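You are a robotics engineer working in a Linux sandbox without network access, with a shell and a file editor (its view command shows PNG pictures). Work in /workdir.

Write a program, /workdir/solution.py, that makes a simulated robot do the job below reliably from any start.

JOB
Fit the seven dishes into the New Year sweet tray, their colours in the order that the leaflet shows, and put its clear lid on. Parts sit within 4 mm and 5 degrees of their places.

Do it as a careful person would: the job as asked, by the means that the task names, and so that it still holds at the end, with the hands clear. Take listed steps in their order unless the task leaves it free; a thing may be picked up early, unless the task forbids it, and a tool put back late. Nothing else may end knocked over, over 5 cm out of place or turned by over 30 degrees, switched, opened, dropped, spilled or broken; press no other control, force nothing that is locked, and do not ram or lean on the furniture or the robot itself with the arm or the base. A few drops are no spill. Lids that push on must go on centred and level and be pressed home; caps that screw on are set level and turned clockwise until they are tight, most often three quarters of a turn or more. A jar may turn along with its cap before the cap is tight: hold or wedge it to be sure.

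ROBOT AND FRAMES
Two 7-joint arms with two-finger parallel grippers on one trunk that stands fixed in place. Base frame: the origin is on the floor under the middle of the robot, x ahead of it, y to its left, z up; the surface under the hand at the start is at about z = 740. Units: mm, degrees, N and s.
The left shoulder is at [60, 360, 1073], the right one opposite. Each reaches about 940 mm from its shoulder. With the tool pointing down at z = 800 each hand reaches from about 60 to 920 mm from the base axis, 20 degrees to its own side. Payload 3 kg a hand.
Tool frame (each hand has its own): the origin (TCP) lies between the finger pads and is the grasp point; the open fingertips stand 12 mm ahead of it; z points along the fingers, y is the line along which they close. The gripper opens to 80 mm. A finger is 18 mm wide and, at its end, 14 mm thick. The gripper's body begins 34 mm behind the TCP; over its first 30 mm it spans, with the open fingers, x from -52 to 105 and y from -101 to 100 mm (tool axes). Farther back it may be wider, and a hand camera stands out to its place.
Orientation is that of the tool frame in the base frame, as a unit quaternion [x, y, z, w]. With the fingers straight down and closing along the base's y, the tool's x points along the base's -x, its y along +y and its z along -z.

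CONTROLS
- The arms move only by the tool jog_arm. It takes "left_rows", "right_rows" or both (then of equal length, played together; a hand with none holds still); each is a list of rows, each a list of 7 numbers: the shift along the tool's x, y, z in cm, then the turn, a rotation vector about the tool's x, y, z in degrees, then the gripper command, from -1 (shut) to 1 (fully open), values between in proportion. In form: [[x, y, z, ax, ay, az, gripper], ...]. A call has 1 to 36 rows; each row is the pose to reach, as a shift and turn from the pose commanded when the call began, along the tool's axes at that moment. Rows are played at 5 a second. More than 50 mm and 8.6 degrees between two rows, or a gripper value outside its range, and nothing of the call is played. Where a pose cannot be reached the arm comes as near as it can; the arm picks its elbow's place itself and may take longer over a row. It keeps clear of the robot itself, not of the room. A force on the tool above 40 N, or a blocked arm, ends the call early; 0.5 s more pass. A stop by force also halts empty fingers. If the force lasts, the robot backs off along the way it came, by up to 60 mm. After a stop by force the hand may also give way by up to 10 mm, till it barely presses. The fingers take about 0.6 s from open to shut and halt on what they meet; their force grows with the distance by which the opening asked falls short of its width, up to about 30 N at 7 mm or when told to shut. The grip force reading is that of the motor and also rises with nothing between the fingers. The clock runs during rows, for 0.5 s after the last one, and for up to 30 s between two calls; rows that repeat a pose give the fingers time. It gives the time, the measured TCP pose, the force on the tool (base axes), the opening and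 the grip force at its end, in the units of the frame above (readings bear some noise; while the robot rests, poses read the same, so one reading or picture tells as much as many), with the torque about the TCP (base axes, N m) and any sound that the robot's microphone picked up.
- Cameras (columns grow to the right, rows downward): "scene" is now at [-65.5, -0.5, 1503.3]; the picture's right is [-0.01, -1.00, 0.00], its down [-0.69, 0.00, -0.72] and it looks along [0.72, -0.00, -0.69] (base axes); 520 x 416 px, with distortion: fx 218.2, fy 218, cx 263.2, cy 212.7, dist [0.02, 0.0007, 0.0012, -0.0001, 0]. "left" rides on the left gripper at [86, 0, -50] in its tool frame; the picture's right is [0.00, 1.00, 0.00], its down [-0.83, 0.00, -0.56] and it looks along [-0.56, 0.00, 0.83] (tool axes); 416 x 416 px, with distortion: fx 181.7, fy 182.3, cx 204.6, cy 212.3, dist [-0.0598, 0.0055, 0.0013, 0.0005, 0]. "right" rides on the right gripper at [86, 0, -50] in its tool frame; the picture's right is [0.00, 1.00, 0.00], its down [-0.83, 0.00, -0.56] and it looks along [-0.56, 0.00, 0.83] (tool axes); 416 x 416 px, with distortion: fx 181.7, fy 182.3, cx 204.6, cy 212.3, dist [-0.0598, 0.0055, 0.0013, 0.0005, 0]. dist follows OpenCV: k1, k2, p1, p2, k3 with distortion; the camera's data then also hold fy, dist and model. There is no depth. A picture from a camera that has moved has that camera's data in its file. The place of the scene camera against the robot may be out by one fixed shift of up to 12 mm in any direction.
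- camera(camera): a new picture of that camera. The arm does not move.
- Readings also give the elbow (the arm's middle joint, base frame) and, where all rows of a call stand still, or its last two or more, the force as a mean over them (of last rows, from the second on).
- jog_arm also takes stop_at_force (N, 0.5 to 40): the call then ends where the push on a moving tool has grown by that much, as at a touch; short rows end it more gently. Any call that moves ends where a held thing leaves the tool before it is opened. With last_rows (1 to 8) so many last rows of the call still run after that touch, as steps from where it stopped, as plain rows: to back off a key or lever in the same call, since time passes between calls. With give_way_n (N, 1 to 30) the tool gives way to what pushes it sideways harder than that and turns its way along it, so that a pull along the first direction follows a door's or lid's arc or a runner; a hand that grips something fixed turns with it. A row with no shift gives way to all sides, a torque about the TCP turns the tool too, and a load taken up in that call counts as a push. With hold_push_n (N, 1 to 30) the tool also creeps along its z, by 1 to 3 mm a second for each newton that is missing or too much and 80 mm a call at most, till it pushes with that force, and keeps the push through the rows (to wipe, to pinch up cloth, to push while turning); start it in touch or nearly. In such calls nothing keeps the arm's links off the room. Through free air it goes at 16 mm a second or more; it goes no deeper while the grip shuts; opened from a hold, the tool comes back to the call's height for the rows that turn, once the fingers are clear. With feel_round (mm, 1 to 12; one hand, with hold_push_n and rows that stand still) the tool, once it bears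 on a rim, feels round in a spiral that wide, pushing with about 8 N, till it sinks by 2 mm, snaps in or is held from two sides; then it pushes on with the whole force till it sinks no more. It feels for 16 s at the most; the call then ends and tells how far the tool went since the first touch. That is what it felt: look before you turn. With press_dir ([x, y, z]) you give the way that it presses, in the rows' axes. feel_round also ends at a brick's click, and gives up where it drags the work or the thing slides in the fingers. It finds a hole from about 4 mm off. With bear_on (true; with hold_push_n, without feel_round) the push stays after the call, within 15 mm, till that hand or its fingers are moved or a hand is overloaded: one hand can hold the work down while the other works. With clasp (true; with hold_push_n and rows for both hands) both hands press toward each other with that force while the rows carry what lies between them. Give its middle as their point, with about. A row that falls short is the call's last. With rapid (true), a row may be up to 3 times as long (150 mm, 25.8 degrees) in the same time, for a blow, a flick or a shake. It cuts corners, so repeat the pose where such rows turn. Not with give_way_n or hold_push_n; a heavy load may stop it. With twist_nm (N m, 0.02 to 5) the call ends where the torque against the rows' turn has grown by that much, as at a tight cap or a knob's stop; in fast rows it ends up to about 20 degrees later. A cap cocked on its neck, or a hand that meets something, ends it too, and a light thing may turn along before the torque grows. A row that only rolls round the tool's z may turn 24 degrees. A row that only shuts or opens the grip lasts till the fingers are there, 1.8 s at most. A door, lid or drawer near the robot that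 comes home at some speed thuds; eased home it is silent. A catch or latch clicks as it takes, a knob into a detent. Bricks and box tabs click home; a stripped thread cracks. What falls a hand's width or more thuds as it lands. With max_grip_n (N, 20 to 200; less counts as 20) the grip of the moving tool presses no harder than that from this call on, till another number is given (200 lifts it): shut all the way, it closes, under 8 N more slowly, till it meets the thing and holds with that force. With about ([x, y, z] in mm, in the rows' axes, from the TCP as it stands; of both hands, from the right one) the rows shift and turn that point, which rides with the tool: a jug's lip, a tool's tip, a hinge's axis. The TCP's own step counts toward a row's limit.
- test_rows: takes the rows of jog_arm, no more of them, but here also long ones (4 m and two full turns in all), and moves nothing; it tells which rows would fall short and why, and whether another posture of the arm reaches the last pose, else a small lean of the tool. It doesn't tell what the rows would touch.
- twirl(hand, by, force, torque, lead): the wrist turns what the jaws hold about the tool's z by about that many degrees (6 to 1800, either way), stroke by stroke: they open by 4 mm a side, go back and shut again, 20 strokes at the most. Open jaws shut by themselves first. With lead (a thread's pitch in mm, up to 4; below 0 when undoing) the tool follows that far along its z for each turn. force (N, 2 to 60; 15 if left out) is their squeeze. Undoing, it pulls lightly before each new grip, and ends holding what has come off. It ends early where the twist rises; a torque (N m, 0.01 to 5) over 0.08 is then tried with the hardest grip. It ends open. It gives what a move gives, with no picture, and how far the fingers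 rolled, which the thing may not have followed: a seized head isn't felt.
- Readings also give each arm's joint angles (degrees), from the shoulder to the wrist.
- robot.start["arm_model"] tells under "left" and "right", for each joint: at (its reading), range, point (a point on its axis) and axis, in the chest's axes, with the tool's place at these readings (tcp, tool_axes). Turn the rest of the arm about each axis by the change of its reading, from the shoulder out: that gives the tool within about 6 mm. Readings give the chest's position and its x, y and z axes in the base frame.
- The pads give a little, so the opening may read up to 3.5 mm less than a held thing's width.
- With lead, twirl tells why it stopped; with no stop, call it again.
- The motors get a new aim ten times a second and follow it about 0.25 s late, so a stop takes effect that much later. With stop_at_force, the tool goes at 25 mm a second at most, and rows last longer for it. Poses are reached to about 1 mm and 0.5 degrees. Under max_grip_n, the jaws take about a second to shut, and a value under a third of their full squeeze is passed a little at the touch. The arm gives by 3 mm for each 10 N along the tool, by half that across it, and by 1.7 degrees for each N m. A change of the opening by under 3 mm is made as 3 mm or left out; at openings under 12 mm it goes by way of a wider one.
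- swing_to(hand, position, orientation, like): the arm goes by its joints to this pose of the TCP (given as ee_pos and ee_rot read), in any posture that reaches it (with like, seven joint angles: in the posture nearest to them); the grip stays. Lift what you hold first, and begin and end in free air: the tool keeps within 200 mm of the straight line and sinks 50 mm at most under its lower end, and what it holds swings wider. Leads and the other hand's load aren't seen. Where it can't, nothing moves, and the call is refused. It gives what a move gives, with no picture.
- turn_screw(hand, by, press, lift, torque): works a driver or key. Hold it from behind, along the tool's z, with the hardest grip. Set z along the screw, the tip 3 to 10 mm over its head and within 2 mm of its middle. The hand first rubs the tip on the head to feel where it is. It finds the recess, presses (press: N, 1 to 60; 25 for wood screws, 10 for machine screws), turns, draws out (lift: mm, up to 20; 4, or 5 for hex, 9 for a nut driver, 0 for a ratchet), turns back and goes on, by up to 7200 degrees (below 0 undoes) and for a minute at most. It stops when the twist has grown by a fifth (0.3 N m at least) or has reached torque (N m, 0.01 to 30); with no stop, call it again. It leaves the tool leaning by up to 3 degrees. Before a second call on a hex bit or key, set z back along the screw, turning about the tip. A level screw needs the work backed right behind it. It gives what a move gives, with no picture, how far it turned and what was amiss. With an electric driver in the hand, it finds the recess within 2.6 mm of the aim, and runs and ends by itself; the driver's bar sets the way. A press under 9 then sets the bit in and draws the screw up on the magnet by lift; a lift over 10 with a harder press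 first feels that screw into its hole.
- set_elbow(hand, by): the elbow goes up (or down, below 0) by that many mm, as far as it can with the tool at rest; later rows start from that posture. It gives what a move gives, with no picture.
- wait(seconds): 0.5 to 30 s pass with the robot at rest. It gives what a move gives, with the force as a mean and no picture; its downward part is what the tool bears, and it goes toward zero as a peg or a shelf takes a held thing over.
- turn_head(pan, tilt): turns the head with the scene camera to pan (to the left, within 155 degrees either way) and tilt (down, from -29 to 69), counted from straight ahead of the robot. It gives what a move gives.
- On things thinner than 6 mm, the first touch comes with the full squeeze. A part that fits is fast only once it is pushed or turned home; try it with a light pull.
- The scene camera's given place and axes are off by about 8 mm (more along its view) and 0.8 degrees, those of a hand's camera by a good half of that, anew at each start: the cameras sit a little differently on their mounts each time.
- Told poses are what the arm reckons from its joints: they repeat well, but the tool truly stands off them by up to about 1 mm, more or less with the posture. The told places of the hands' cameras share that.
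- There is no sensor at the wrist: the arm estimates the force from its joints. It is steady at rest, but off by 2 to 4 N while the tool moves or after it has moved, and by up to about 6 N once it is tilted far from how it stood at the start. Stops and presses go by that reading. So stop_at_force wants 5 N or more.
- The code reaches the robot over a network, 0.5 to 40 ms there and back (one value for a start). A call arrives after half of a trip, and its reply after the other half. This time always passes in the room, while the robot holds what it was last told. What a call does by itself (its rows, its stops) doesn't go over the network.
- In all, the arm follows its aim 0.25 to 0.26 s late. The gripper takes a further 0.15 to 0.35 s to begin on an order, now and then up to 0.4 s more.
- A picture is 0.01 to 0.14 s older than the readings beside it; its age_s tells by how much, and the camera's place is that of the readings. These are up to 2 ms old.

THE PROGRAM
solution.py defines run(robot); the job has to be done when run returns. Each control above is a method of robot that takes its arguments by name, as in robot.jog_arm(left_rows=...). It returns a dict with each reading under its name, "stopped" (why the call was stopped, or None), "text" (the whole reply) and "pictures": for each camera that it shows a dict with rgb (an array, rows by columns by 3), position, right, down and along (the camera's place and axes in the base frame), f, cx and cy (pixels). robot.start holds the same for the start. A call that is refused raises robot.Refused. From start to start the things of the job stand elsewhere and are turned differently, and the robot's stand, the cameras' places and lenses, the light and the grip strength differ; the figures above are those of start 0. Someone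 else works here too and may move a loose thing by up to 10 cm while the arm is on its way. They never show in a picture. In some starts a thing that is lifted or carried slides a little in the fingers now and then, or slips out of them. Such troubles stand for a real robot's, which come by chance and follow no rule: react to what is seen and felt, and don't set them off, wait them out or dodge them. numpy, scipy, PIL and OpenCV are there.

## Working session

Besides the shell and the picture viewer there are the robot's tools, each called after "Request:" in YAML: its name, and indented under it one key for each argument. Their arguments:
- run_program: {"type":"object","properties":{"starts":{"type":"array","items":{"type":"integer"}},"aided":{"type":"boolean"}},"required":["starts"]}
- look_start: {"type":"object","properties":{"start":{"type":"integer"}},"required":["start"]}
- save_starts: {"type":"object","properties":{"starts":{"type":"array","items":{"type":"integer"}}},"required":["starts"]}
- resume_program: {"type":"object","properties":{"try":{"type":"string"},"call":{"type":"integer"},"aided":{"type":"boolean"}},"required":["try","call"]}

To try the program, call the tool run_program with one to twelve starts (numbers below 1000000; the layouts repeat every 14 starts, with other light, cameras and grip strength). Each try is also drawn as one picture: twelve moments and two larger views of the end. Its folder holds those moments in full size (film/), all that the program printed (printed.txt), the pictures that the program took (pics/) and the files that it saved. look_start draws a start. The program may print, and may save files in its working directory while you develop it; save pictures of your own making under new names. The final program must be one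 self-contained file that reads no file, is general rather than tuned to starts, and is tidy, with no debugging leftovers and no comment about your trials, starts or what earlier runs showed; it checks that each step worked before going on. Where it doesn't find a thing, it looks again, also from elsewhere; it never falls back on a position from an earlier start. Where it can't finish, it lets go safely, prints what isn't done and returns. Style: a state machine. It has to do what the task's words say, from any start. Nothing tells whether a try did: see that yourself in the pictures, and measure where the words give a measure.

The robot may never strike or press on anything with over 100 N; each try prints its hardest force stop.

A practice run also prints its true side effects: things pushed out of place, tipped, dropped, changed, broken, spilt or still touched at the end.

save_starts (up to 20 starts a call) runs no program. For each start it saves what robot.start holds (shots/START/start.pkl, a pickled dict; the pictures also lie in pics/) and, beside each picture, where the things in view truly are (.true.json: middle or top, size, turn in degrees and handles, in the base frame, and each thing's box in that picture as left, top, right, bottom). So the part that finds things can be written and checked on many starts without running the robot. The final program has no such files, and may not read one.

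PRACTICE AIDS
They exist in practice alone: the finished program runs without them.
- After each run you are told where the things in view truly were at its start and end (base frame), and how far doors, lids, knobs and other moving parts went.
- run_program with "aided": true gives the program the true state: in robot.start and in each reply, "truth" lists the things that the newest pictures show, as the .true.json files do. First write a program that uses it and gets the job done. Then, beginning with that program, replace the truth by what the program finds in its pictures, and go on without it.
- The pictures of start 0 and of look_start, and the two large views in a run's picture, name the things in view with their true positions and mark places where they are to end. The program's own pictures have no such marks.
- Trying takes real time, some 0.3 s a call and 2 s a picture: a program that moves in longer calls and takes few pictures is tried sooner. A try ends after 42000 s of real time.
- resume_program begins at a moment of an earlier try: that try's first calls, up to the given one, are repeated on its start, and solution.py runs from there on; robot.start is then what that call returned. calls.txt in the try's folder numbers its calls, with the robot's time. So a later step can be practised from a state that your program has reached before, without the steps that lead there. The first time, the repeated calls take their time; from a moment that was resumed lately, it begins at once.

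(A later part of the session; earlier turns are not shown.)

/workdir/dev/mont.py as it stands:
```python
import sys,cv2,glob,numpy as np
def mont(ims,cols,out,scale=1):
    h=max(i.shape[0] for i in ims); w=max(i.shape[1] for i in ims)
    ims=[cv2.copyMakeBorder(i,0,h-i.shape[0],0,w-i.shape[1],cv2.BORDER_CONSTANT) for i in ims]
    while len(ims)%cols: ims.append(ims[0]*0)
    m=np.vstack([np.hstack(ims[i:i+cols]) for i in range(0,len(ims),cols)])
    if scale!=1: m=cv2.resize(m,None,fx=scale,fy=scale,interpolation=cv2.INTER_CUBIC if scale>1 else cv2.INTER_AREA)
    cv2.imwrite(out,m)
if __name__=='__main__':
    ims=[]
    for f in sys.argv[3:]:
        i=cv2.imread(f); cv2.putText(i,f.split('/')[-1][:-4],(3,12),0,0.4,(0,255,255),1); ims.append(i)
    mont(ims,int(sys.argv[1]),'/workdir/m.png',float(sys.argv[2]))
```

```bash
cd /workdir; cat src/3_planning.py src/4_scene.py
```

```text
# ------------------------------------------------------------------ what an arm can do
SHOULDERS = {"left": np.array([60.0, 360.0, 1073.0]), "right": np.array([60.0, -360.0, 1073.0])}
MIDDLE_ROLL = {"left": 125.0, "right": -125.0}
ARM_LENGTH, WRIST_BEHIND, WRIST_ASIDE = 719.3, 207.0, 88.0
LEAST_REACH, MOST_ROLL, ROW_TURN = 8.0, 160.0, 7.0
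EASY_STRAIN, REGRIP_COST = 1.0, 1.5
CAMERA_IN_TOOL = np.array([86.0, 0.0, -50.0])
LOOK_HEIGHT = 70.0                  # of the hand over its grip
SAFE_HEIGHT = TABLE + 100.0         # at which the empty hand travels


def tool_pose(position, yaw, tilt):
    """Fingers down and tilted toward yaw. The camera is on that side, and rises with the tilt."""
    return level(*position, yaw) @ screw([0, 0, 0, 0, -tilt, 0]) @ screw([0, 0, 0, 180, 0, 0])


def viewing_pose(point, distance, yaw, tilt):
    """The pose of a tool whose camera has the point that far before it."""
    turned = tool_pose(np.zeros(3), yaw, tilt)
    seen = CAMERA_IN_TOOL + distance * np.array([-0.35, 0.0, 0.937])
    return level(*(point - placed(turned, seen))) @ turned


def views_round(side, point):
    """Viewing poses on four sides of a point, at different distances."""
    facing = bearing(point - SHOULDERS[side]) + MIDDLE_ROLL[side]
    for distance, roll, tilt in ((200, 50, 10), (170, 135, 20), (150, -45, 10), (140, -125, 10)):
        pose = viewing_pose(point, distance, facing - roll * np.sign(MIDDLE_ROLL[side]), tilt)
        yield raised(pose, max(0.0, SAFE_HEIGHT - pose[2, 3]))


def spare_reach(side, tools):
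    """How much farther the arm could stretch at these poses."""
    fingers = tools[..., :3, 2]
    wrist = tools[..., :3, 3] - WRIST_BEHIND * fingers - SHOULDERS[side]
    along = (wrist * fingers).sum(-1)
    across = np.sqrt(np.maximum((wrist * wrist).sum(-1) - along ** 2, 0.0))
    return ARM_LENGTH - np.hypot(across - WRIST_ASIDE, along)


def wrist_roll(side, tools):
    """How far the wrist is rolled from the middle of its range at these poses."""
    return wrap(yaw_of(tools) - bearing(tools[..., :3, 3] - SHOULDERS[side]) - MIDDLE_ROLL[side])


def blend(side, start, end, shares):
    """Poses at these shares of the straight way, turning the way that the wrist allows."""
    ends, shares = np.array([start, end]), np.asarray(shares, float)[:, None]
    yaws = bearing(ends[:, :3, 3] - SHOULDERS[side]) + MIDDLE_ROLL[side] + wrist_roll(side, ends)
    leans = Rotation.from_euler("z", -yaws[:, None], degrees=True) * Rotation.from_matrix(ends[:, :3, :3])
    poses = np.tile(np.eye(4), (len(shares), 1, 1))
    poses[:, :3, 3] = start[:3, 3] + shares * (end[:3, 3] - start[:3, 3])
    poses[:, :3, :3] = (Rotation.from_euler("z", yaws[0] + shares * (yaws[1] - yaws[0]), degrees=True)
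                        * Slerp([0, 1], leans)(shares[:, 0])).as_matrix()
    return poses


def stretch(side, start, end, step):
    """Poses after start up to end, no more than a step and a small turn apart."""
    angle = 8 * turn_between(start, blend(side, start, end, [1 / 8])[0])
    count = int(max(np.linalg.norm(end[:3, 3] - start[:3, 3]) / step, angle / ROW_TURN)) + 1
    return blend(side, start, end, np.arange(1, count + 1) / count)


def gripper_points(opening):
    """Points on the leading faces of the fingers, the gripper's body and the wrist."""
    fingers = [(x, side * (opening / 2 + y), z) for x in (-9, 0, 9) for side in (-1, 1)
               for y, z in ((0, 12), (7, 12), (14, 12), (27, -22))]
    body = [(x, y, -34) for x in (-52, -26, 0, 35, 70, 105) for y in range(-100, 101, 20)]
    return np.vstack([fingers, body, circle(70, -110, 8), circle(120, -WRIST_BEHIND, 8)])


class Obstacles:
    """A map of how high things stand on the table."""
    CELL, CORNER, MARGIN = 2.0, np.array([200.0, -900.0]), 3.0

    def __init__(self, solids):
        self.heights = np.full((600, 900), TABLE, np.float32)
        for solid in sorted(solids, key=lambda each: each[:, 2].max()):
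            cells = np.int32(np.round((convex_hull(solid) - self.CORNER) / self.CELL))
            cv2.fillConvexPoly(self.heights, cells[:, ::-1], float(solid[:, 2].max()))
        size = 2 * int(round(self.MARGIN / self.CELL)) + 1
        self.heights = cv2.dilate(self.heights, cv2.getStructuringElement(cv2.MORPH_ELLIPSE, (size, size)))

    def under(self, points):
        cells = np.round((points[..., :2] - self.CORNER) / self.CELL).astype(int)
        cells = np.clip(cells, 0, np.array(self.heights.shape) - 1)
        return self.heights[cells[..., 0], cells[..., 1]]

    def clearance(self, poses, points):
        """For each pose, how far the lowest of its points stays over what is below it."""
        spread = placed(poses, points)
        return (spread[..., 2] - self.under(spread)).min(-1)


def penalty(spare):
    """Near 0 where there is much to spare, infinite where something is lacking."""
    return np.where(spare >= 0, np.exp(-abs(spare)), np.inf)


def arm_strain(side, tools):
    """How awkward these poses are for the arm."""
    return (penalty((spare_reach(side, tools) - LEAST_REACH) / 12.0)
            + penalty((MOST_ROLL - abs(wrist_roll(side, tools))) / 15.0))


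def crowding(tools, obstacles, opening):
    """How near the gripper comes to other things at these poses."""
    return penalty((obstacles.clearance(tools, gripper_points(opening)) - 2.0) / 4.0)


def strain(side, tools, obstacles, opening):
    costs = arm_strain(side, tools)
    reached = np.isfinite(costs)
    costs[reached] += crowding(tools[reached], obstacles, opening)
    return costs


def ways(side, start, end, obstacles, points, step):
    """Yields ways through free air for a tool with these points, the straighter ones first.

    Each way has one bend, and does its turning before, at or after that bend.
    """
    first, last = start[:3, 3], end[:3, 3]
    offsets = sorted(itertools.product(range(-150, 151, 50), repeat=2), key=lambda each: np.hypot(*each))
    bends = [(first + last) / 2 + [x, y, 0.0] for x, y in offsets]
    before, halfway, after = blend(side, start, end, (0.0, 0.5, 1.0))
    turnings = ([halfway], [before], [after], [before, after])
    reach = min(LEAST_REACH, spare_reach(side, start)) - 3.0
    roll = max(MOST_ROLL, abs(wrist_roll(side, start))) + 3.0
    if spare_reach(side, end) < reach or abs(wrist_roll(side, end)) > roll:
        return
    for rise, bend, turning in itertools.product((0.0, 30.0), bends[:1] + [first, last] + bends[1:], turnings):
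        stops = [level(*(bend - turned[:3, 3])) @ turned for turned in turning]
        stops = [raised(stop, rise) for stop in [start] + stops + [end]] if rise else stops
        poses = np.vstack([stretch(side, *pair, step) for pair in itertools.pairwise([start] + stops + [end])])
        if (spare_reach(side, poses).min() > reach and abs(wrist_roll(side, poses)).max() < roll
                and obstacles.clearance(poses, points).min() > 4.0):
            yield poses


# ------------------------------------------------------------------ grips
@dataclass(eq=False)
class Handling:
    """The ways to hold a part."""
    grips: np.ndarray       # poses of the tool in the part's frame
    costs: np.ndarray
    opening: float          # of the fingers before and after the grip
    widths: tuple           # the least and the most that the fingers read with the part between them
    slack: float            # by how much a touch may stop the fingers short of the grip
    carried_at: float       # the height of its foot on the way


def wall(shape, index, distance=None):
    """A point on one of a dish's walls, by default its middle, and the wall's direction."""
    start, end = shape.corners[index], shape.corners[(index + 1) % len(shape.corners)]
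    point = (start + end) / 2 if distance is None else start + unit(end - start) * distance
    return point, bearing(end - start)


def pinches(walls, lowest, tilts):
    """Grips on upright walls with the fingertips no lower than that, and their costs.

    The fingers may tilt along a wall: that adds to the reach and lets the camera look down.
    """
    grips, costs = [], []
    for (point, direction), flip, tilt in itertools.product(walls, (0, 180), tilts):
        tips = np.r_[point, lowest + 9.0 * np.sin(np.radians(tilt))]
        grips.append(tool_pose(tips, direction + flip, tilt) @ level(z=-12.0))
        costs.append(((tilt - 17.0) / 25.0) ** 2)
    return np.array(grips), np.array(costs)


def dish_handling(walls):
    tilts = (0, 10, 15, 20, 25, 30)
    grips, costs = pinches(walls, SWEETS_HEIGHT + 1.5, tilts)
    return Handling(grips, costs, 20.0, (1.2, 5.0), 4.0, TABLE + 50.0)


HANDLING = {
    SECTOR: dish_handling([wall(SECTOR, 0, 17), wall(SECTOR, 0, 27), wall(SECTOR, 2), wall(SECTOR, 3),
                           wall(SECTOR, 5, 26), wall(SECTOR, 5, 36), wall(SECTOR, 6)]),
    HEXAGON: dish_handling([wall(HEXAGON, index) for index in range(6)]),
    TRAY: Handling(*pinches([(heading(angle)[:2] * TRAY_WALL_MIDDLE, angle + 90.0)
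                             for angle in np.arange(0.0, 360.0, 60.0)], TRAY_FLOOR + 4.0, (0, 10)),
                   24.0, (3.0, 9.0), 3.0, TABLE),
    LID: Handling(*pinches([((0.0, 0.0), angle) for angle in np.arange(0.0, 180.0, 15.0)],
                           LID_PLATE + 2.5, (5, 10, 15, 20, 25)), 44.0, (15.0, 25.0), 9.0, TABLE + 58.0),
}


# ------------------------------------------------------------------ transfers
@dataclass
class Transfer:
    """One move of a part by one hand."""
    side: str
    grip: np.ndarray
    goal: np.ndarray
    final: bool             # False if the part is only set down to be gripped anew
    cost: float


def grip_strains(poses, handling, obstacles):
    """For each hand, the strain of each grip on a part at each of these poses."""
    tools = poses[:, None] @ handling.grips
    return {side: strain(side, tools, obstacles, handling.opening) for side in SHOULDERS}


def cheapest(costs, handling, goals, final):
    """The best transfer, from each hand's costs for each goal and grip."""
    side = min(costs, key=lambda each: costs[each].min())
    goal, grip = np.unravel_index(costs[side].argmin(), costs[side].shape)
    return Transfer(side, handling.grips[grip], goals[goal], final, costs[side][goal, grip])


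def onward_costs(spots, goals, handling, obstacles):
    """For a part set down at each of these spots, the cost of taking it on to one of the goals."""
    taking, setting = (grip_strains(poses, handling, obstacles) for poses in (spots, goals))
    costs = [(taking[side] + setting[side].min(0) + handling.costs).min(1) for side in SHOULDERS]
    return np.min(costs, 0) + np.linalg.norm(spots[:, :2, 3] - goals[0, :2, 3], axis=1) / 500.0


def plan_transfer(pose, goals, handling, obstacles, spots, failed):
    """The best way to one of the goals, or to a free spot from where another grip gets there."""
    doubts = sum(np.linalg.norm(handling.grips[:, :3, 3] - grip[:3, 3], axis=1) < 15.0 for grip in failed)
    taking = {side: costs + handling.costs + 0.7 * doubts
              for side, costs in grip_strains(pose[None], handling, obstacles).items()}
    turning = abs(wrap(yaw_of(goals) - yaw_of(pose)))[:, None] / 500.0
    best = cheapest({side: taking[side] + costs + turning
                     for side, costs in grip_strains(goals, handling, obstacles).items()},
                    handling, goals, True)
    if best.cost > REGRIP_COST and len(spots):
        onward = onward_costs(spots, goals, handling, obstacles)[:, None] + REGRIP_COST
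        staged = cheapest({side: taking[side] + costs + onward
                           for side, costs in grip_strains(spots, handling, obstacles).items()},
                          handling, spots, False)
        best = min(best, staged, key=lambda transfer: transfer.cost)
    return best if np.isfinite(best.cost) else None
# ------------------------------------------------------------------ the things on the table
@dataclass(eq=False)
class Part:
    name: str
    shape: object
    pose: np.ndarray
    seat: np.ndarray = None         # its place in the tray's frame
    colour: np.ndarray = None
    seated: bool = False
    tries: int = 0
    failed_grips: tuple = ()

    def solids(self, pose=None):
        return [placed(self.pose if pose is None else pose, solid) for solid in self.shape.solids]

    def turned_nearest(self, pose, yaw):
        """Of the poses that look the same as this one, the one nearest to that yaw."""
        turn = yaw - yaw_of(pose)
        return pose @ level(yaw=turn - wrap(turn, self.shape.period))


SLOT_NAMES = ("right", "far right", "far left", "left", "near left", "near right")
# How far a lid leans on the table, the tray's wall or the dishes, and between which distances
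# from the tray's middle.
LID_LEANS = ((0.0, 190.0, np.inf), (8.0, 0.0, 20.0), (14.0, 0.0, 215.0))


def leaflet_solids(leaflet):
    """The leaflet with its stand, as a flight of steps."""
    steps = np.linspace(0.0, LEAFLET_LENGTH, 20)
    half = LEAFLET_WIDTH / 2 + 10.0
    return [placed(leaflet, np.array([(x, y, z) for x in (-half, half) for y in (front - 12.0, 200.0)]))
            for _, front, z in placed(SHEET, steps[:, None] * [0, 1, 0])]


class Survey:
    """Gathers pictures until they show all the things of the job."""

    def __init__(self):
        self.pictures, self.sightings, self.trays, self.knobs, self.leaflets = [], [], [], [], []

    def add(self, picture):
        self.pictures.append(picture)
        self.sightings += find_dishes(picture)
        self.trays.append(find_tray(picture))
        self.knobs += filter(None, (fit_knob(picture, lid_under(picture, spot)) for spot in golden_spots(picture)))
        self.leaflets.append(find_leaflet(picture))

    def scene(self):
        """The scene, or None and the name of what is missing."""
        tray, leaflet = best_of(self.trays), best_of(self.leaflets)
        if tray is None or leaflet is None:
            return None, "the tray" if tray is None else "the leaflet"

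        def free(pose, radius):
            return (apart(pose, tray.pose) > TRAY_RADIUS + radius
                    and (inverse(leaflet.pose) @ pose)[1, 3] < 30.0)

        found = distinct([each for each in self.sightings if free(each.pose, 20.0)])
        hexagons = [each for each in found if each.shape is HEXAGON]
        sectors = [each for each in found if each.shape is SECTOR]
        colours = leaflet_colours(self.pictures[[fit is leaflet for fit in self.leaflets].index(True)],
                                  leaflet.pose)
        if any(colour is None for colour in colours):
            return None, "the leaflet's view from above"
        if not hexagons or len(sectors) < 6:
            return None, "a dish"
        gaps = np.array([[colour_gap(colour, each.colour) - 20.0 * each.quality for each in sectors]
                         for colour in colours])
        slots, chosen = linear_sum_assignment(gaps)
        if gaps[slots, chosen].max() > 15.0:
            return None, "a dish of the leaflet's colours"
        dishes = [Part("the middle dish", HEXAGON, hexagons[0].pose, level(z=TRAY_FLOOR), hexagons[0].colour)]
        dishes += [Part(f"the {SLOT_NAMES[slot]} dish", SECTOR, sectors[index].pose,
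                        level(yaw=60.0 * slot) @ level(SLOT_RADIUS, 0.0, TRAY_FLOOR), sectors[index].colour)
                   for slot, index in zip(slots, chosen)]
        knob = best_of(fit for fit in self.knobs if free(fit.pose, LID_RADIUS - 20.0)
                       and all(apart(fit.pose, dish.pose) > LID_RADIUS for dish in dishes))
        if knob is None:
            return None, "the lid"
        return Scene(tray.pose, dishes, knob.pose, leaflet.pose), None


class Scene:
    """Where the things were last seen."""

    def __init__(self, tray, dishes, lid, leaflet):
        self.tray = Part("the tray", TRAY, tray)
        self.tray.pose = flattened(self.tray.turned_nearest(tray, yaw_of(leaflet)), TABLE)
        self.dishes, self.leaflet = dishes, leaflet
        self.lid = Part("the lid", LID, flattened(lid, TABLE), level(z=LID_SEAT))
        for dish in dishes:
            dish.pose = flattened(dish.pose, TABLE)
        self.tray_start = self.tray.pose
        self.known_table = convex_hull(np.vstack(self.solids()))

    def solids(self, without=()):
        return [solid for part in (self.tray, self.lid, *self.dishes) if part not in without
                for solid in part.solids()]

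    def obstacles(self, *without):
        return Obstacles(self.solids(without) + leaflet_solids(self.leaflet))

    def seated_dishes(self):
        return [dish for dish in self.dishes if dish.seated]

    def waiting(self):
        return [part for part in (*self.dishes, self.lid) if not part.seated]

    def places(self, part):
        """The poses in which the part sits in its place."""
        seat = self.tray.pose @ part.seat
        return np.array([seat @ level(yaw=yaw) for yaw in np.arange(0.0, 360.0, part.shape.period)])

    def in_place(self, part, pose):
        seat = self.tray.pose @ part.seat
        turn = 0.0 if part is self.lid else wrap(yaw_of(pose) - yaw_of(seat), part.shape.period)
        return (apart(pose, seat) < 3.2 and abs(pose[2, 3] - seat[2, 3]) < 3.0
                and abs(turn) < 4.0 and tilt_of(pose) < 4.0)

    def free_spots(self, part):
        """Poses in which the part can be set down on the table with room about it."""
        radius = np.linalg.norm(part.shape.solids[0][:, :2], axis=1).max()
        spots = np.array([level(x, y, TABLE) for x in range(500, 900, 25) for y in range(-450, 451, 25)])
        spots = spots[depth_inside(self.known_table, spots[:, :3, 3]) > 0.8 * radius]
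        disc = np.vstack([circle(share * (radius + 10.0), 1.0, 24) for share in (0.1, 0.4, 0.7, 1.0)])
        spots = spots[self.obstacles(part).clearance(spots, disc) > 0]
        turns = np.array([level(yaw=yaw) for yaw in np.arange(0.0, part.shape.period, 30.0)])
        return (spots[:, None] @ turns).reshape(-1, 4, 4)

    def move_tray(self, pose):
        for dish in self.seated_dishes():
            dish.pose = pose @ inverse(self.tray.pose) @ dish.pose
        self.tray.pose = pose

    # -------------------------------------------------------------- seeing things again
    def fit_tray(self, picture, guess, covered):
        """Fits the tray together with the dishes that sit in it."""
        seats = [(dish, inverse(self.tray.pose) @ dish.pose) for dish in self.seated_dishes()]
        hidden = picture.cover([solid for dish, seat in seats for solid in dish.solids(guess @ seat)])

        def outline(eye):
            rows = tray_outline(eye)
            rows = rows[picture.shows(picture.project(placed(guess, rows[:, :3])), hidden)]
            return np.vstack([rows] + [moved_outline(dish.shape.outline, seat)(eye) for dish, seat in seats])

        return fit_outline(picture, outline, guess, (6, 6, 1.5, 0.1, 0.1, 4), covered)

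    def see_tray(self, picture, covered=None):
        """Finds the tray again, and tells whether the picture shows it."""
        fit = self.fit_tray(picture, self.tray.pose, covered)
        if fit.support < 0.75:
            found = find_tray(picture, covered)
            guesses = [found.pose] if found else []
            for sighting in find_dishes(picture, covered, TRAY_FLOOR) if self.seated_dishes() else []:
                guesses += [sighting.pose @ inverse(dish.seat) for dish in self.seated_dishes()
                            if dish.shape is sighting.shape and colour_gap(dish.colour, sighting.colour) < 15]
            guesses = [flattened(self.tray.turned_nearest(guess, yaw_of(self.tray.pose)), TABLE)
                       for guess in guesses]
            fit = max([fit] + [self.fit_tray(picture, guess, covered) for guess in guesses],
                      key=lambda each: each.support)
        if fit.support < 0.5 or fit.match.share_in_view < 0.2:
            return False
        self.move_tray(flattened(fit.pose, TABLE))
        return True

    def whose(self, shape, pose, colour):
        """The dish that is meant by such a sighting, or None."""
        def gap(dish):
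            return colour_gap(dish.colour, colour) + min(apart(dish.pose, pose), 50.0) / 5.0

        if colour is None or saturation(colour) < 0.08:
            return None
        dish = min((dish for dish in self.dishes if dish.shape is shape), key=gap)
        return dish if gap(dish) < 30.0 else None

    def see_dish(self, dish, picture):
        """Finds a dish wherever it lies, and notes the other loose ones that stand in view."""
        def best_fit(guesses):
            fits = [fit_loose(picture, dish.shape, guess) for guess in guesses]
            return best_of(fit for fit in fits if fit.match.share_in_view > 0.5 and fit.support > 0.6
                           and dish.solids(fit.pose)[0][:, 2].min() > TABLE - 8.0
                           and dish is self.whose(dish.shape, fit.pose, dish.shape.colour(picture, fit.pose)))

        guesses = [dish.pose]
        for sighting in find_dishes(picture)[::-1]:
            owner = self.whose(sighting.shape, sighting.pose, sighting.colour)
            if owner is dish:
                guesses.append(sighting.pose)
            elif owner and not owner.seated and sighting.quality > 0.6:
                owner.pose = flattened(owner.turned_nearest(sighting.pose, yaw_of(owner.pose)), TABLE)
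        fit = best_fit(guesses)
        if fit is None or fit.support < 0.85:
            fit = best_of([fit, best_fit(aslant_guesses(picture, dish.shape, dish.colour))])
        if fit is None:
            return False
        dish.pose = dish.turned_nearest(fit.pose, yaw_of(dish.pose))
        if tilt_of(dish.pose) < 5.0 and dish.pose[2, 3] < TABLE + 5.0:
            dish.pose = flattened(dish.pose @ level(z=RIM_HEIGHT), TABLE)
        return True

    def see_lid(self, picture):
        """Finds the lid by its knob: where it was left, on the table, or leaning on the full tray."""
        fit = fit_knob(picture, self.lid.pose, (3, 3, 0.5, 0.1, 0.1, 0.1))
        if fit is None or fit.support < 0.85:
            fits = [fit]
            for spot, (lean, nearest, farthest) in itertools.product(golden_spots(picture), LID_LEANS):
                away = unit((spot - self.tray.pose[:3, 3]) * [1.0, 1.0, 0.0])
                guess = lid_under(picture, spot, LID_RADIUS * np.sin(np.radians(lean)), lean * np.cross(UP, away))
                if nearest < apart(guess, self.tray.pose) < farthest:
                    fits.append(fit_knob(picture, guess, (8, 8, 0.5 + lean / 4, 0.1, 0.1, 0.1)))
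            fit = best_of(fits)
        if fit is None:
            return False
        self.lid.pose = fit.pose
        return True

    def locate(self, part, picture):
        """Finds a part again and notes whether it sits in its place; False if it isn't in view."""
        if part is self.tray:
            return self.see_tray(picture)
        part.seated = False
        if not (self.see_lid(picture) if part is self.lid else self.see_dish(part, picture)):
            return False
        if apart(part.pose, self.tray.pose) < TRAY_RADIUS + 50.0:
            seen = self.see_tray(picture, None if part is self.lid else picture.cover(part.solids()))
            part.seated = seen and self.in_place(part, part.pose)
        return True

    def carrying_way(self, side, part, grip, start, end, step):
        """A way for a hand that holds the part, over bare table where it can in case of a slip."""
        obstacles = self.obstacles(part)
        load = part.shape.solids[0]
        points = np.vstack([gripper_points(0.0), placed(inverse(grip), np.vstack([load, load * [0.5, 0.5, 1.0]]))])
        around = np.vstack([load + 10.0 * unit(load * [1.0, 1.0, 0.0]), load / 2])

        def risk(way):
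            poses = way @ inverse(grip)
            over_things = (obstacles.under(placed(poses, around)) > TABLE).any(1)
            near_edge = depth_inside(self.known_table, poses[:, :3, 3]) < 25.0
            return (1.0 + 5.0 * over_things + 10.0 * near_edge).sum()

        return min(itertools.islice(ways(side, start, end, obstacles, points, step), 150), key=risk, default=None)

    # -------------------------------------------------------------- bringing the tray within reach
    def filling_strain(self, trays):
        """For each of these poses of the tray, the strain of the most awkward dish yet to go in."""
        solids = self.tray.solids() + [solid for dish in self.seated_dishes() for solid in dish.solids()]
        worst = np.zeros(len(trays))
        for dish in self.dishes:
            if not dish.seated:
                handling = HANDLING[dish.shape]
                tools = dish.seat @ handling.grips
                costs = handling.costs + crowding(self.tray.pose @ tools, Obstacles(solids), handling.opening)
                worst = np.maximum(worst, np.min([(arm_strain(side, trays[:, None] @ tools) + costs).min(1)
                                                  for side in SHOULDERS], 0))
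                solids += dish.solids(self.tray.pose @ dish.seat)
        return worst

    def plan_draw(self):
        """A short slide of the tray that brings its far compartments within reach, if they aren't."""
        now = self.filling_strain(self.tray.pose[None])[0]
        if now < EASY_STRAIN:
            return None
        x, y, _ = self.tray_start[:3, 3]
        goals = np.array([level(x + dx, y + dy, TABLE, yaw_of(self.tray_start) + turn)
                          for dx, dy in itertools.product(range(-40, 41, 10), repeat=2)
                          for turn in range(-20, 21, 5) if np.hypot(dx, dy) < 43])
        around = self.obstacles(self.tray, *self.seated_dishes())
        ways = np.array([[level(*place) for place in np.linspace(self.tray.pose[:3, 3], goal[:3, 3], 5)[1:]]
                         for goal in goals])
        goals = goals[around.clearance(ways, circle(TRAY_RADIUS + 4.0, 1.0, 90)).min(1) > 0]
        if not len(goals):
            return None
        handling, obstacles = HANDLING[TRAY], self.obstacles(self.tray)
        taking = grip_strains(self.tray.pose[None], handling, obstacles)
        filling = self.filling_strain(goals)
        turning = abs(wrap(yaw_of(goals) - yaw_of(self.tray.pose))) / 50.0
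        later = np.where(filling < now - 0.2, 4.0 * filling + turning, np.inf)[:, None]
        best = cheapest({side: taking[side] + costs + later + handling.costs
                         for side, costs in grip_strains(goals, handling, around).items()},
                        handling, goals, False)
        return best if np.isfinite(best.cost) else None
```

```bash
cd /workdir; cat src/5_hand.py src/6_job.py
```

```text
# ------------------------------------------------------------------ the hands
FULLY_OPEN = 80.0
ROWS_A_CALL = 20
TOUCH_FORCE = 6.0
TRAVEL_STEP, CARRY_STEP, NEARING_STEP, TOUCH_STEP = 40.0, 25.0, 4.0, 1.0     # mm a row


class Hand:
    """One arm with its gripper and its camera."""

    def __init__(self, robot, side):
        self.robot, self.side = robot, side
        self.mount, self.calibrated = np.zeros(6), False
        self.asked = FULLY_OPEN
        self._read(robot.start)

    def _read(self, reply):
        self.pose = level(*reply[f"{self.side}_ee_pos"])
        self.pose[:3, :3] = Rotation.from_quat(reply[f"{self.side}_ee_rot"]).as_matrix()
        self.opening = reply[f"{self.side}_width"]

    def _jog(self, poses, **options):
        steps = inverse(self.pose) @ poses
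        turns = Rotation.from_matrix(steps[:, :3, :3]).as_rotvec(degrees=True)
        command = np.full(len(steps), 2.0 * self.asked / FULLY_OPEN - 1.0)
        rows = np.column_stack([steps[:, :3, 3] / 10.0, turns, command]).tolist()
        reply = self.robot.jog_arm(**{f"{self.side}_rows": rows}, **options)
        self._read(reply)
        return not reply["stopped"]

    def at(self, pose, distance=5.0, turn=1.5):
        return (np.linalg.norm(self.pose[:3, 3] - pose[:3, 3]) < distance
                and turn_between(self.pose, pose) < turn)

    def follow(self, poses, **options):
        """Goes through these poses, and tells whether the tool came to the last without a stop."""
        for first in range(0, len(poses), ROWS_A_CALL):
            piece = poses[first:first + ROWS_A_CALL]
            if not self._jog(np.vstack([piece, piece[-1:]]), **options) or not self.at(piece[-1]):
                return False
        return True

    def move(self, pose, step, **options):
        return self.follow(stretch(self.side, self.pose, pose, step), **options)

    def feel_to(self, pose, step):
        """Goes straight to the pose, but stops at a touch."""
        return self.move(pose, step, stop_at_force=TOUCH_FORCE)

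    def press_down(self, force):
        down = self.pose[:3, :3].T @ -UP
        self._jog(np.array([self.pose] * 15), hold_push_n=force, press_dir=down.tolist())

    def set_fingers(self, opening):
        self.asked = opening
        self._jog(np.array([self.pose] * 4))

    def picture(self):
        data = self.robot.camera(camera=self.side)["pictures"][self.side]
        return Picture(data, self.pose, self.opening, self.mount)
# ------------------------------------------------------------------ the job
RESTING = {"left": tool_pose((480.0, 450.0, 1020.0), 180.0, 0.0),
           "right": tool_pose((480.0, -450.0, 1020.0), 180.0, 0.0)}
VIEWPOINTS = [(side, tool_pose((x, y, z), 180.0 + yaw, tilt)) for side, x, y, z, yaw, tilt in (
    ("left", 700, 300, 980, 0, 10), ("left", 760, 180, 980, 0, 0),
    ("right", 700, -300, 980, 0, 10), ("right", 740, -80, 980, 0, 10), ("right", 780, -80, 980, 0, -20),
    ("right", 780, -360, 930, 0, 0), ("right", 620, -150, 930, 0, 10), ("right", 780, -220, 950, 20, -20),
    ("left", 620, 120, 930, 0, 10), ("left", 790, 280, 930, 0, -10), ("left", 770, 90, 960, 0, -20),
    ("left", 640, 380, 950, -90, 10), ("right", 640, -400, 950, 90, 10))]
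FIRST_VIEWS = 5
UNSEEN_TABLE = Obstacles([np.array([(x, y, TABLE + height) for x in (front, 1390.0) for y in (-890.0, 890.0)])
                          for front, height in ((400.0, LID_HEIGHT), (910.0, LEAFLET_LENGTH))])
MOST_TRIES, MOST_DRAWS, MOST_LOOKS = 15, 4, 5
PRESS_FORCE = 15.0


class Failure(Exception):
    """The job can't go on."""


class Job:
    """The state machine. Each state is a method that returns the next state, or None at the end."""

    def __init__(self, robot):
        self.hands = {side: Hand(robot, side) for side in SHOULDERS}
        self.hand = self.scene = self.part = self.transfer = None
        self.holding = self.inspection_due = False
        self.looks = 0

    def run(self):
        state = self.calibrate
        while state is not None:
            try:
                state = state()
            except Exception as trouble:
                print(f"Stopped: {trouble}")
                state = self.give_up if state != self.give_up else None

    @property
    def handling(self):
        return HANDLING[self.part.shape]

    # -------------------------------------------------------------- moving about
    def obstacles(self):
        return self.scene.obstacles() if self.scene else UNSEEN_TABLE

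    def use(self, side):
        """Makes this the working hand, once the other one is out of the way."""
        if self.hand is not self.hands[side]:
            self.hand = self.hands["left" if side == "right" else "right"]
            self.rest()
            self.hand = self.hands[side]

    def rest(self):
        if not self.travel(RESTING[self.hand.side]):
            raise Failure(f"the {self.hand.side} hand can't get out of the way")

    def travel(self, pose, opening=None):
        """Takes the empty hand to a pose in free air, and tells whether it got there."""
        hand = self.hand
        for _ in range(2):
            if hand.pose[2, 3] < SAFE_HEIGHT - 5.0:
                hand.move(raised(hand.pose, SAFE_HEIGHT - hand.pose[2, 3]), CARRY_STEP)
            hand.asked = opening or hand.asked
            way = next(ways(hand.side, hand.pose, pose, self.obstacles(), gripper_points(hand.asked),
                            TRAVEL_STEP), None)
            if way is not None and hand.follow(way):
                return True
        return False

    def view(self, point, distance):
        """A picture of a point on the table from above, by the hand that gets there best, or None."""
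        poses = np.array([viewing_pose(point, distance, yaw, tilt)
                          for yaw in range(0, 360, 20) for tilt in (0, 10, 20, 30)])
        costs = {side: strain(side, poses, self.obstacles(), FULLY_OPEN) + 0.3 * (side != self.hand.side)
                 for side in SHOULDERS}
        side = min(costs, key=lambda each: costs[each].min())
        if np.isinf(costs[side].min()):
            return None
        self.use(side)
        return self.hand.picture() if self.travel(poses[costs[side].argmin()], FULLY_OPEN) else None

    # -------------------------------------------------------------- states: getting to know the scene
    def calibrate(self):
        """Finds how a hand's camera sits on its mount, from views all round a dish."""
        waiting = [side for side in ("right", "left") if not self.hands[side].calibrated]
        if not waiting:
            return self.survey
        side = waiting[0]
        self.use(side)
        for pose in (pose for own, pose in VIEWPOINTS if own == side):
            sightings = find_dishes(self.hand.picture()) if self.travel(pose, FULLY_OPEN) else []
            sightings.sort(key=lambda each: np.linalg.norm(each.pose[:3, 3] - SHOULDERS[side]))
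            for sighting in [each for each in sightings if each.quality > 0.55][:2]:
                calibration = Calibration(sighting.shape, flattened(sighting.pose, TABLE))
                for view in views_round(side, sighting.pose[:3, 3] + UP * DISH_HEIGHT):
                    if self.travel(view):
                        calibration.add(self.hand.picture())
                if calibration.agrees():
                    self.hand.mount, self.hand.calibrated = calibration.mount, True
                    return self.calibrate
        raise Failure(f"can't calibrate the {side} camera")

    def survey(self):
        """Looks over the table from more and more places, until all the things are found."""
        survey, missing = Survey(), "anything"
        for count, (side, pose) in enumerate(VIEWPOINTS, 1):
            self.use(side)
            if self.travel(pose, FULLY_OPEN):
                survey.add(self.hand.picture())
            if count >= FIRST_VIEWS:
                self.scene, missing = survey.scene()
                if self.scene:
                    return self.choose
        raise Failure(f"can't find {missing}")

    def search(self):
        """Looks for the part from above where it was last seen, and then all over the table."""
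        self.hand.set_fingers(FULLY_OPEN)
        for distance in (200.0, 270.0):
            picture = self.view(self.part.pose[:3, 3] + UP * DISH_HEIGHT, distance)
            if picture and self.scene.locate(self.part, picture):
                return self.choose
        for side, pose in sorted(VIEWPOINTS, key=lambda each: each[0] != self.hand.side):
            self.use(side)
            if self.travel(pose, FULLY_OPEN) and self.scene.locate(self.part, self.hand.picture()):
                return self.choose
        raise Failure(f"can't find {self.part.name}")

    def inspect(self):
        """Looks at the tray from above, and at the place and the colour of each dish in it."""
        scene = self.scene
        picture = self.view(scene.tray.pose[:3, 3] + UP * DISH_HEIGHT, 180.0)
        if not picture or not scene.locate(scene.tray, picture):
            self.part = scene.tray
            self.count_try()
            return self.search
        for dish in scene.seated_dishes():
            scene.locate(dish, picture)
        self.inspection_due = False
        return self.choose

    # -------------------------------------------------------------- states: taking a part
    def choose(self):
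        """Plans the next move, in the order of the leaflet's steps."""
        scene = self.scene
        if self.inspection_due:
            return self.inspect
        if not scene.waiting():
            return self.finish
        self.part = scene.tray
        self.transfer = scene.plan_draw() if scene.tray.tries < MOST_DRAWS else None
        if self.transfer is None:
            self.part = part = scene.waiting()[0]
            self.transfer = plan_transfer(part.pose, scene.places(part), self.handling,
                                          scene.obstacles(part), scene.free_spots(part), part.failed_grips)
        if self.transfer is None:
            raise Failure(f"no grip takes {self.part.name} to its place")
        self.count_try()
        self.use(self.transfer.side)
        return self.approach

    def count_try(self):
        self.part.tries += 1
        if self.part.tries > MOST_TRIES:
            raise Failure(f"too many tries with {self.part.name}")

    def approach(self):
        """Looks at the part from just above the grip."""
        part, handling, expected = self.part, self.handling, self.part.pose
        if not self.travel(raised(expected @ self.transfer.grip, LOOK_HEIGHT), handling.opening):
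            return self.choose
        if not self.scene.locate(part, self.hand.picture()):
            return self.search
        tool = (part.pose @ self.transfer.grip)[None]
        possible = np.isfinite(strain(self.hand.side, tool, self.scene.obstacles(part), handling.opening)[0])
        unmoved = apart(part.pose, expected) < 12.0 and turn_between(part.pose, expected) < 8.0
        return self.grip if possible and unmoved and not part.seated else self.choose

    def grip(self):
        """Sinks the open fingers over the wall or the knob, and shuts them."""
        hand, part, grip = self.hand, self.part, self.transfer.grip
        hand.move(part.pose @ raised(grip, 30.0), CARRY_STEP)
        hand.feel_to(part.pose @ grip, NEARING_STEP)
        self.inspection_due = self.scene.waiting() == [part, self.scene.lid]
        if hand.at(part.pose @ grip, self.handling.slack):
            hand.set_fingers(0.0)
            self.holding = self.still_held()
        if not self.holding:
            part.failed_grips += (grip,)
            return self.let_go
        return self.draw if part is self.scene.tray else self.lift

    def still_held(self):
        least, most = self.handling.widths
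        return least < self.hand.opening < most

    def follow_load(self):
        """Notes where the hand has taken the part."""
        pose = self.hand.pose @ inverse(self.transfer.grip)
        if self.part is self.scene.tray:
            self.scene.move_tray(flattened(pose, TABLE))
        else:
            self.part.pose = pose

    def draw(self):
        """Slides the tray over the table."""
        self.hand.move(self.transfer.goal @ self.transfer.grip, NEARING_STEP / 2, stop_at_force=20.0)
        self.follow_load()
        return self.let_go

    def lift(self):
        lowest = self.part.solids()[0][:, 2].min()
        self.hand.move(raised(self.hand.pose, max(20.0, self.handling.carried_at - lowest)), 12.0)
        self.looks = 0
        return self.carry

    # -------------------------------------------------------------- states: putting it in its place
    def carry(self):
        """Takes the part to just above its goal."""
        hand, part, transfer = self.hand, self.part, self.transfer
        if self.still_held():
            above = flattened(transfer.goal, self.handling.carried_at) @ transfer.grip
            way = self.scene.carrying_way(hand.side, part, transfer.grip, hand.pose, above, CARRY_STEP)
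            if way is not None:
                hand.follow(way)
        self.follow_load()
        if not self.still_held():
            return self.let_go
        return self.align

    def align(self):
        """Sees in one picture how the part hangs in the fingers and where the tray stands."""
        hand, part, transfer = self.hand, self.part, self.transfer
        self.looks += 1
        if self.looks == MOST_LOOKS:
            return self.put_aside
        if self.looks > 2 * MOST_LOOKS:
            raise Failure(f"can't set {part.name} down")
        picture = hand.picture()
        held = fit_held(picture, part.shape, part.pose)
        if held is not None:
            part.pose, transfer.grip = held, inverse(held) @ hand.pose
        else:
            hand.set_fingers(0.0)
            if not self.still_held():
                return self.let_go
        if transfer.final:
            if not self.scene.see_tray(picture, picture.cover(part.solids()) if part is not self.scene.lid else None):
                self.inspection_due = True
                return self.put_aside
            places = self.scene.places(part)
            transfer.goal = places[abs(wrap(yaw_of(places) - yaw_of(transfer.goal))).argmin()]
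        if np.isinf(arm_strain(hand.side, transfer.goal @ transfer.grip)):
            return self.put_aside
        above = flattened(transfer.goal, self.handling.carried_at) @ transfer.grip
        return self.lower if hand.at(above, 4.0, 3.0) else self.carry

    def lower(self):
        """Sets the part down by feel, and checks by the height of the touch that it went home."""
        hand, transfer = self.hand, self.transfer
        home = transfer.goal @ transfer.grip
        hand.move(raised(home, hand.pose[2, 3] - home[2, 3]), NEARING_STEP)
        if hand.feel_to(raised(home, 18.0 if transfer.final else 6.0), NEARING_STEP):
            hand.feel_to(raised(home, -2.0), TOUCH_STEP)
        if self.part is self.scene.lid and transfer.final and hand.pose[2, 3] < home[2, 3] + 8.0:
            hand.press_down(PRESS_FORCE)
        self.follow_load()
        if self.still_held() and hand.pose[2, 3] > home[2, 3] + 3.5:
            hand.move(raised(hand.pose, self.handling.carried_at - self.part.pose[2, 3]), 12.0)
            return self.carry
        return self.let_go

    def put_aside(self):
        """Takes the part to a free spot on the table, where the hand can grip it anew."""
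        hand, part, transfer = self.hand, self.part, self.transfer
        spots = self.scene.free_spots(part)
        if not len(spots):
            raise Failure(f"no room to set {part.name} down")
        costs = (strain(hand.side, spots @ transfer.grip, self.scene.obstacles(part), HANDLING[part.shape].opening)
                 + np.linalg.norm(spots[:, :2, 3] - part.pose[:2, 3], axis=1) / 200.0)
        transfer.goal, transfer.final = spots[costs.argmin()], False
        return self.carry

    def let_go(self):
        hand = self.hand
        hand.set_fingers(self.handling.opening)
        self.holding = False
        hand.move(raised(hand.pose, 20.0), NEARING_STEP)
        hand.move(raised(hand.pose, LOOK_HEIGHT - 20.0), CARRY_STEP)
        return self.check

    def check(self):
        """Looks where the part has come to lie."""
        return self.choose if self.scene.locate(self.part, self.hand.picture()) else self.search

    # -------------------------------------------------------------- states: the end
    def finish(self):
        self.rest()
        print("The seven dishes sit in the tray in the leaflet's order, and the lid is on.")

    def give_up(self):
        """Tells what isn't done, sets down what is held and takes the hand away."""
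        waiting = [part.name for part in self.scene.waiting()] if self.scene else ["the dishes", "the lid"]
        print(f"Not in place: {', '.join(waiting)}.")
        if self.holding:
            self.hand.feel_to(raised(self.hand.pose, TABLE - self.part.pose[2, 3] - 2.0), 2 * TOUCH_STEP)
            self.let_go()
        self.rest()


def run(robot):
    Job(robot).run()
```

```bash
cd /workdir; cat dev/trace.py dev/ed.py dev/lib.py; ls dev runs
```

```text
# ================= development trace (not part of the final program)
import pickle as _pk, time as _tm, traceback as _tb, builtins as _bi
_STRESS=@STRESS@
_LOG=[]; _TR={}; _J=[None]; _OUT=open('trace.txt','w'); _N=dict(drop=0,forced=0,retry=0,search=0,aside=0,nogrip=0)
np.set_printoptions(suppress=True,linewidth=220,precision=1)
def _p(*a): _bi.print(*a,file=_OUT,flush=True)
def _f(P): return '(%.1f %.1f %.1f y%.1f t%.1f)'%(*P[:3,3],yaw_of(P),tilt_of(P))
_NAME={'the middle dish':'tamarind dish','the right dish':'melon seed dish','the far right dish':'candied ginger dish','the far left dish':'sweet potato dish','the left dish':'candied kumquat dish','the near left dish':'winter melon dish','the near right dish':'candied coconut dish','the tray':'lacquer sweet tray','the lid':'clear tray lid'}
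def _truth(p):
    t=_TR.get(_NAME[p.name])
    return ' TRUE %s y%s t%s z%s'%(t['centre'][:2],t['yaw'],t['tilt'],t['foot_top_z'][0]) if t else ''
class _Robot:
    def __init__(s,r): s.r=r; s.start=r.start; s.Refused=r.Refused; s.n=0; s.cut=None; s.rng=np.random.default_rng(int(abs(r.start['left_ee_pos'][0])*10)+@SEED@); s.forced={}
    def jog_arm(s,**kw):
        side='left' if 'left_rows' in kw else 'right'; rows=kw[side+'_rows']; forced=False
        if s.cut is not None:
            if s.cut<len(rows)-1:
                k=s.cut; g=-0.2 if _J[0].part.name=='the lid' else -0.7
                rows=rows[:k+1]+[rows[min(k+1,len(rows)-1)][:6]+[g]]*5+[rows[min(k+1,len(rows)-1)]]*5
                kw={side+'_rows':rows}; s.cut=None; forced=True; _N['forced']+=1
            else: s.cut-=len(rows)-1
        r=s.r.jog_arm(**kw); s.n+=1; s.last=r
        if forced: r['stopped']='FORCED DROP'
        elif 'left the tool' in (r['stopped'] or ''): _N['drop']+=1
        if r['stopped'] or 'hold_push_n' in kw or 'short' in r['text']:
            _p('     #%d jog'%s.n,len(rows),r[side+'_ee_pos'],'F',r[side+'_ft_force'],'w',r[side+'_width'],(r['stopped'] or '')[:75], ' '.join(l for l in r['text'].split('\n') if 'short' in l)[:160])
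        return r
    def camera(s,**kw):
        r=s.r.camera(**kw); s.n+=1
        for t in r.get('truth',[]) or []: _TR[t['name']]=t
        return r
def _picture(s):
    data=s.robot.camera(camera=s.side)['pictures'][s.side]; j=_J[0]
    _LOG.append(dict(n=s.robot.n,state=j.now,side=s.side,data=data,tool=s.pose,opening=s.opening,mount=s.mount,truth=dict(_TR),
        part=j.part and j.part.name,poses=j.scene and {p.name:(p.pose,p.seated,p.seat,p.colour) for p in j.scene.dishes+[j.scene.tray,j.scene.lid]},leaflet=j.scene and j.scene.leaflet))
    return Picture(data,s.pose,s.opening,s.mount)
Hand.picture=_picture
_cw=Scene.carrying_way
def _carrying_way(s,side,part,*a):
    w=_cw(s,side,part,*a); r=_J[0].hand.robot
    if w is None: _p('     NO WAY')
    elif len(w)>5 and r.forced.get(part.name,0)<_STRESS[1] and r.rng.random()<_STRESS[0]:
        r.forced[part.name]=r.forced.get(part.name,0)+1
        r.cut=int(len(w)-1-r.rng.integers(0,min(len(w),_STRESS[2])))
    return w
Scene.carrying_way=_carrying_way
def _wrap(name):
    f=getattr(Job,name)
    def g(s):
        s.now=name; t0=_tm.process_time()
        try: nxt=f(s)
        except Exception: _p(_tb.format_exc()[-700:]); raise
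        r=s.hands['left'].robot; x=''; r.cut=None; nn=nxt and nxt.__name__
        if name=='survey': x='\n'+'\n'.join('   %s %s %s%s'%(p.name,_f(p.pose),'' if p.colour is None else 'h%.0f s%.2f'%(hue(p.colour),saturation(p.colour)),_truth(p)) for p in s.scene.dishes+[s.scene.tray,s.scene.lid])
        elif name=='calibrate': x=str(s.hand.mount.round(2).tolist())
        elif name=='inspect': x=' '.join(('' if p.seated else 'NOT')+_f(inverse(s.scene.tray.pose@p.seat)@p.pose) for p in s.scene.dishes)
        elif name=='choose' and nn=='approach':
            t=s.transfer; x='%s %s %s tilt %.0f m%.0f/%.0f roll %.0f/%.0f cost %.1f goal %s'%(s.part.name,t.side,'final' if t.final else 'STAGE',tilt_of(t.grip),spare_reach(t.side,s.part.pose@t.grip),spare_reach(t.side,t.goal@t.grip),wrist_roll(t.side,s.part.pose@t.grip),wrist_roll(t.side,t.goal@t.grip),t.cost,_f(t.goal))
        elif name in('approach','check','search','align','lower'):
            x=_f(s.part.pose)+(_truth(s.part) if name!='lower' else '')
            if name in('check','align') and s.part.seat is not None and s.transfer.final: x+=' tray'+_f(s.scene.tray.pose)+_truth(s.scene.tray)+' rel'+_f(inverse(s.scene.tray.pose@s.part.seat)@s.part.pose)+(' SEATED' if s.part.seated else '')
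        elif name in('grip','carry'): x='w%.1f'%s.hand.opening
        _N['retry']+=(name,nn)==('lower','carry'); _N['search']+=name=='search'; _N['aside']+=name=='put_aside'; _N['nogrip']+=(name,nn)==('grip','let_go')
        if name not in('lift','let_go') and (name,nn) not in(('grip','lift'),('carry','align')): _p('#%d %s>%s'%(r.n,name,nn),x,'[%.1fs]'%(_tm.process_time()-t0) if _tm.process_time()-t0>4 else '')
        return nxt
    g.__name__=name; setattr(Job,name,g)
for _n in 'survey calibrate search inspect choose approach grip draw lift carry align lower put_aside let_go check finish give_up nudge'.split():
    if hasattr(Job,_n): _wrap(_n)
_fh=fit_held
def fit_held(p,shape,guess):
    P=_fh(p,shape,guess)
    if P is None: _p('     held: NOT SEEN')
    else:
        D=inverse(p.tool)@P@inverse(guess)@p.tool; _p('     held: slip',D[:3,3],Rotation.from_matrix(D[:3,:3]).as_rotvec(degrees=True),'sup %.2f'%fit_outline(p,shape.outline,P,HELD,frame=p.tool).support)
    return P
_init=Job.__init__
def _ini(s,r): _init(s,r); _J[0]=s
Job.__init__=_ini
_run=run
def run(robot):
    R=_Robot(robot)
    try: _run(R)
    finally: _pk.dump(_LOG,open('log.pkl','wb'))
    R.camera(camera='scene'); x=''
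    if _TR:
        t=_TR['lacquer sweet tray']; T=level(*t['centre'][:2],TABLE,t['yaw']); ok=True; worst=[0,0]
        for i,n in enumerate(_NAME.values()):
            if i==7: continue
            d=_TR[n]; seat=T if i in(0,8) else T@level(yaw=60*(i-1))@level(64)
            e=np.hypot(*(d['centre'][:2]-seat[:2,3])); a=0 if i==8 else abs(wrap(d['yaw']-yaw_of(seat),60 if i==0 else 360))
            ok&=e<4 and a<5 and d['tilt']<5 and abs(d['foot_top_z'][0]-749)<3; worst=np.maximum(worst,[e,a])
        x='RESULT %s worst %s'%('OK' if ok else 'FAILED',worst)
    print(x,_N,'cpu %.0f'%_tm.process_time()); _p(x,_N)
def sub(f,a,b):
    s=open(f).read(); assert s.count(a)==1,(f,a,s.count(a)); open(f,'w').write(s.replace(a,b))
def between(f,a,b,new):
    s=open(f).read(); i=s.index(a); j=s.index(b,i) if b else len(s); open(f,'w').write(s[:i]+new+s[j:])
G,V,P,S,H,J=['/workdir/src/'+n for n in ('1_geometry.py','2_vision.py','3_planning.py','4_scene.py','5_hand.py','6_job.py')]
import glob,sys,pickle,json,time
sys.path.insert(0,'/workdir/dev')
from mont import mont
for _f in sorted(glob.glob('/workdir/src/*.py')): exec(compile(open(_f).read(),_f,'exec'))
np.set_printoptions(suppress=True,linewidth=200,precision=2)
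CAM=np.eye(4); CAM[:3,3]=[86,0,-50]; _a=np.radians(34.11); CAM[:3,:3]=np.array([[0,1,0],[-np.cos(_a),0,-np.sin(_a)],[-np.sin(_a),0,np.cos(_a)]]).T
def pic(r,side,mount=np.zeros(6),opening=80):
    d=r['pictures'][side]; T=np.eye(4); T[:3,:3]=np.array([d['right'],d['down'],d['along']]).T; T[:3,3]=d['position']
    return Picture(d,T@inverse(CAM),opening,mount)
def draw(p,items,k=2,mask=True,covered=None):
    im=cv2.resize(np.uint8(p.rgb[...,::-1]),None,fx=k,fy=k,interpolation=cv2.INTER_CUBIC)
    if mask:
        m=cv2.resize(np.uint8(p.gripper if covered is None else p.gripper|covered),None,fx=k,fy=k,interpolation=0); cv2.drawContours(im,cv2.findContours(m,cv2.RETR_LIST,1)[0],-1,(255,128,0),1)
    for outline,T in items:
        u=p.project(placed(T,outline(placed(inverse(T),p.eye))[:,:3]))
        for x,y in u:
            x,y=int(round((x+.5)*k-.5)),int(round((y+.5)*k-.5))
            if 0<=x<im.shape[1] and 0<=y<im.shape[0]: im[y,x]=(0,255,0); im[y,x-1]=(0,255,0)
    return im
def load(run): return pickle.load(open(f'/workdir/runs/{run}/log.pkl','rb'))
def P_(e): return Picture(e['data'],e['tool'],e['opening'],e['mount'])
def scene_of(e):
    N=list(e['poses']); D=[Part(n,HEXAGON if i==0 else SECTOR,e['poses'][n][0],e['poses'][n][2],e['poses'][n][3],e['poses'][n][1]) for i,n in enumerate(N[:7])]
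    S=Scene(e['poses']['the tray'][0],D,e['poses']['the lid'][0],e['leaflet'])
    for p in D+[S.tray,S.lid]: p.pose=e['poses'][p.name][0]
    S.part={p.name:p for p in D+[S.tray,S.lid]}.get(e['part'])
    return S
def drawfit(im,p,f,k):
    m=f.match; err=m.misses(p,f.pose); u=p.project(placed(f.pose,m.points))
    for (x,y),w,e in zip(u,m.weights,err):
        cv2.circle(im,(int(round((x+.5)*k-.5)),int(round((y+.5)*k-.5))),1,(0,255,0) if w>0 and abs(e)<.9 else (0,255,255) if w>0 else (255,0,255),-1)
    return im
NAME={'the middle dish':'tamarind dish','the right dish':'melon seed dish','the far right dish':'candied ginger dish','the far left dish':'sweet potato dish','the left dish':'candied kumquat dish','the near left dish':'winter melon dish','the near right dish':'candied coconut dish','the tray':'lacquer sweet tray','the lid':'clear tray lid'}
def true_pose(e,name):
    t=e['truth'][NAME[name]]; return level(*t['centre'][:2],t['foot_top_z'][0],t['yaw'])
def runs(*pats): return [r.split('/')[-1] for p in pats for r in sorted(glob.glob('/workdir/runs/'+p))]
dev:
base.py
crop.py
e1.py
e2.py
e3.py
e4.py
e5.py
e6.py
e7.py
e8.py
ed.py
geo.py
lib.py
m1.py
m2.py
m3.py
m4.py
mont.py
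mounts.pkl
p1.py
t1.py
t10.py
t11.py
t12.py
t2.py
t3.py
t4.py
t5.py
t6.py
t7.py
t8.py
t9.py
trace.py
v1.py
v2.py
v3.py
v4.py
x1.npy
x2.npy

runs:
002_start1
003_start0
004_start0
005_start0
006_start0
010_start29
010_start3
010_start30
010_start37
010_start38
010_start49
010_start52
010_start7
011_start0
012_start0
013_start0
014_start0
015_start0
015_start1
015_start14
015_start28
015_start5
015_start8
016_start5
016_start8
017_start5
017_start8
018_start8
019_start14
019_start15
019_start16
019_start17
019_start18
019_start20
019_start21
019_start23
```

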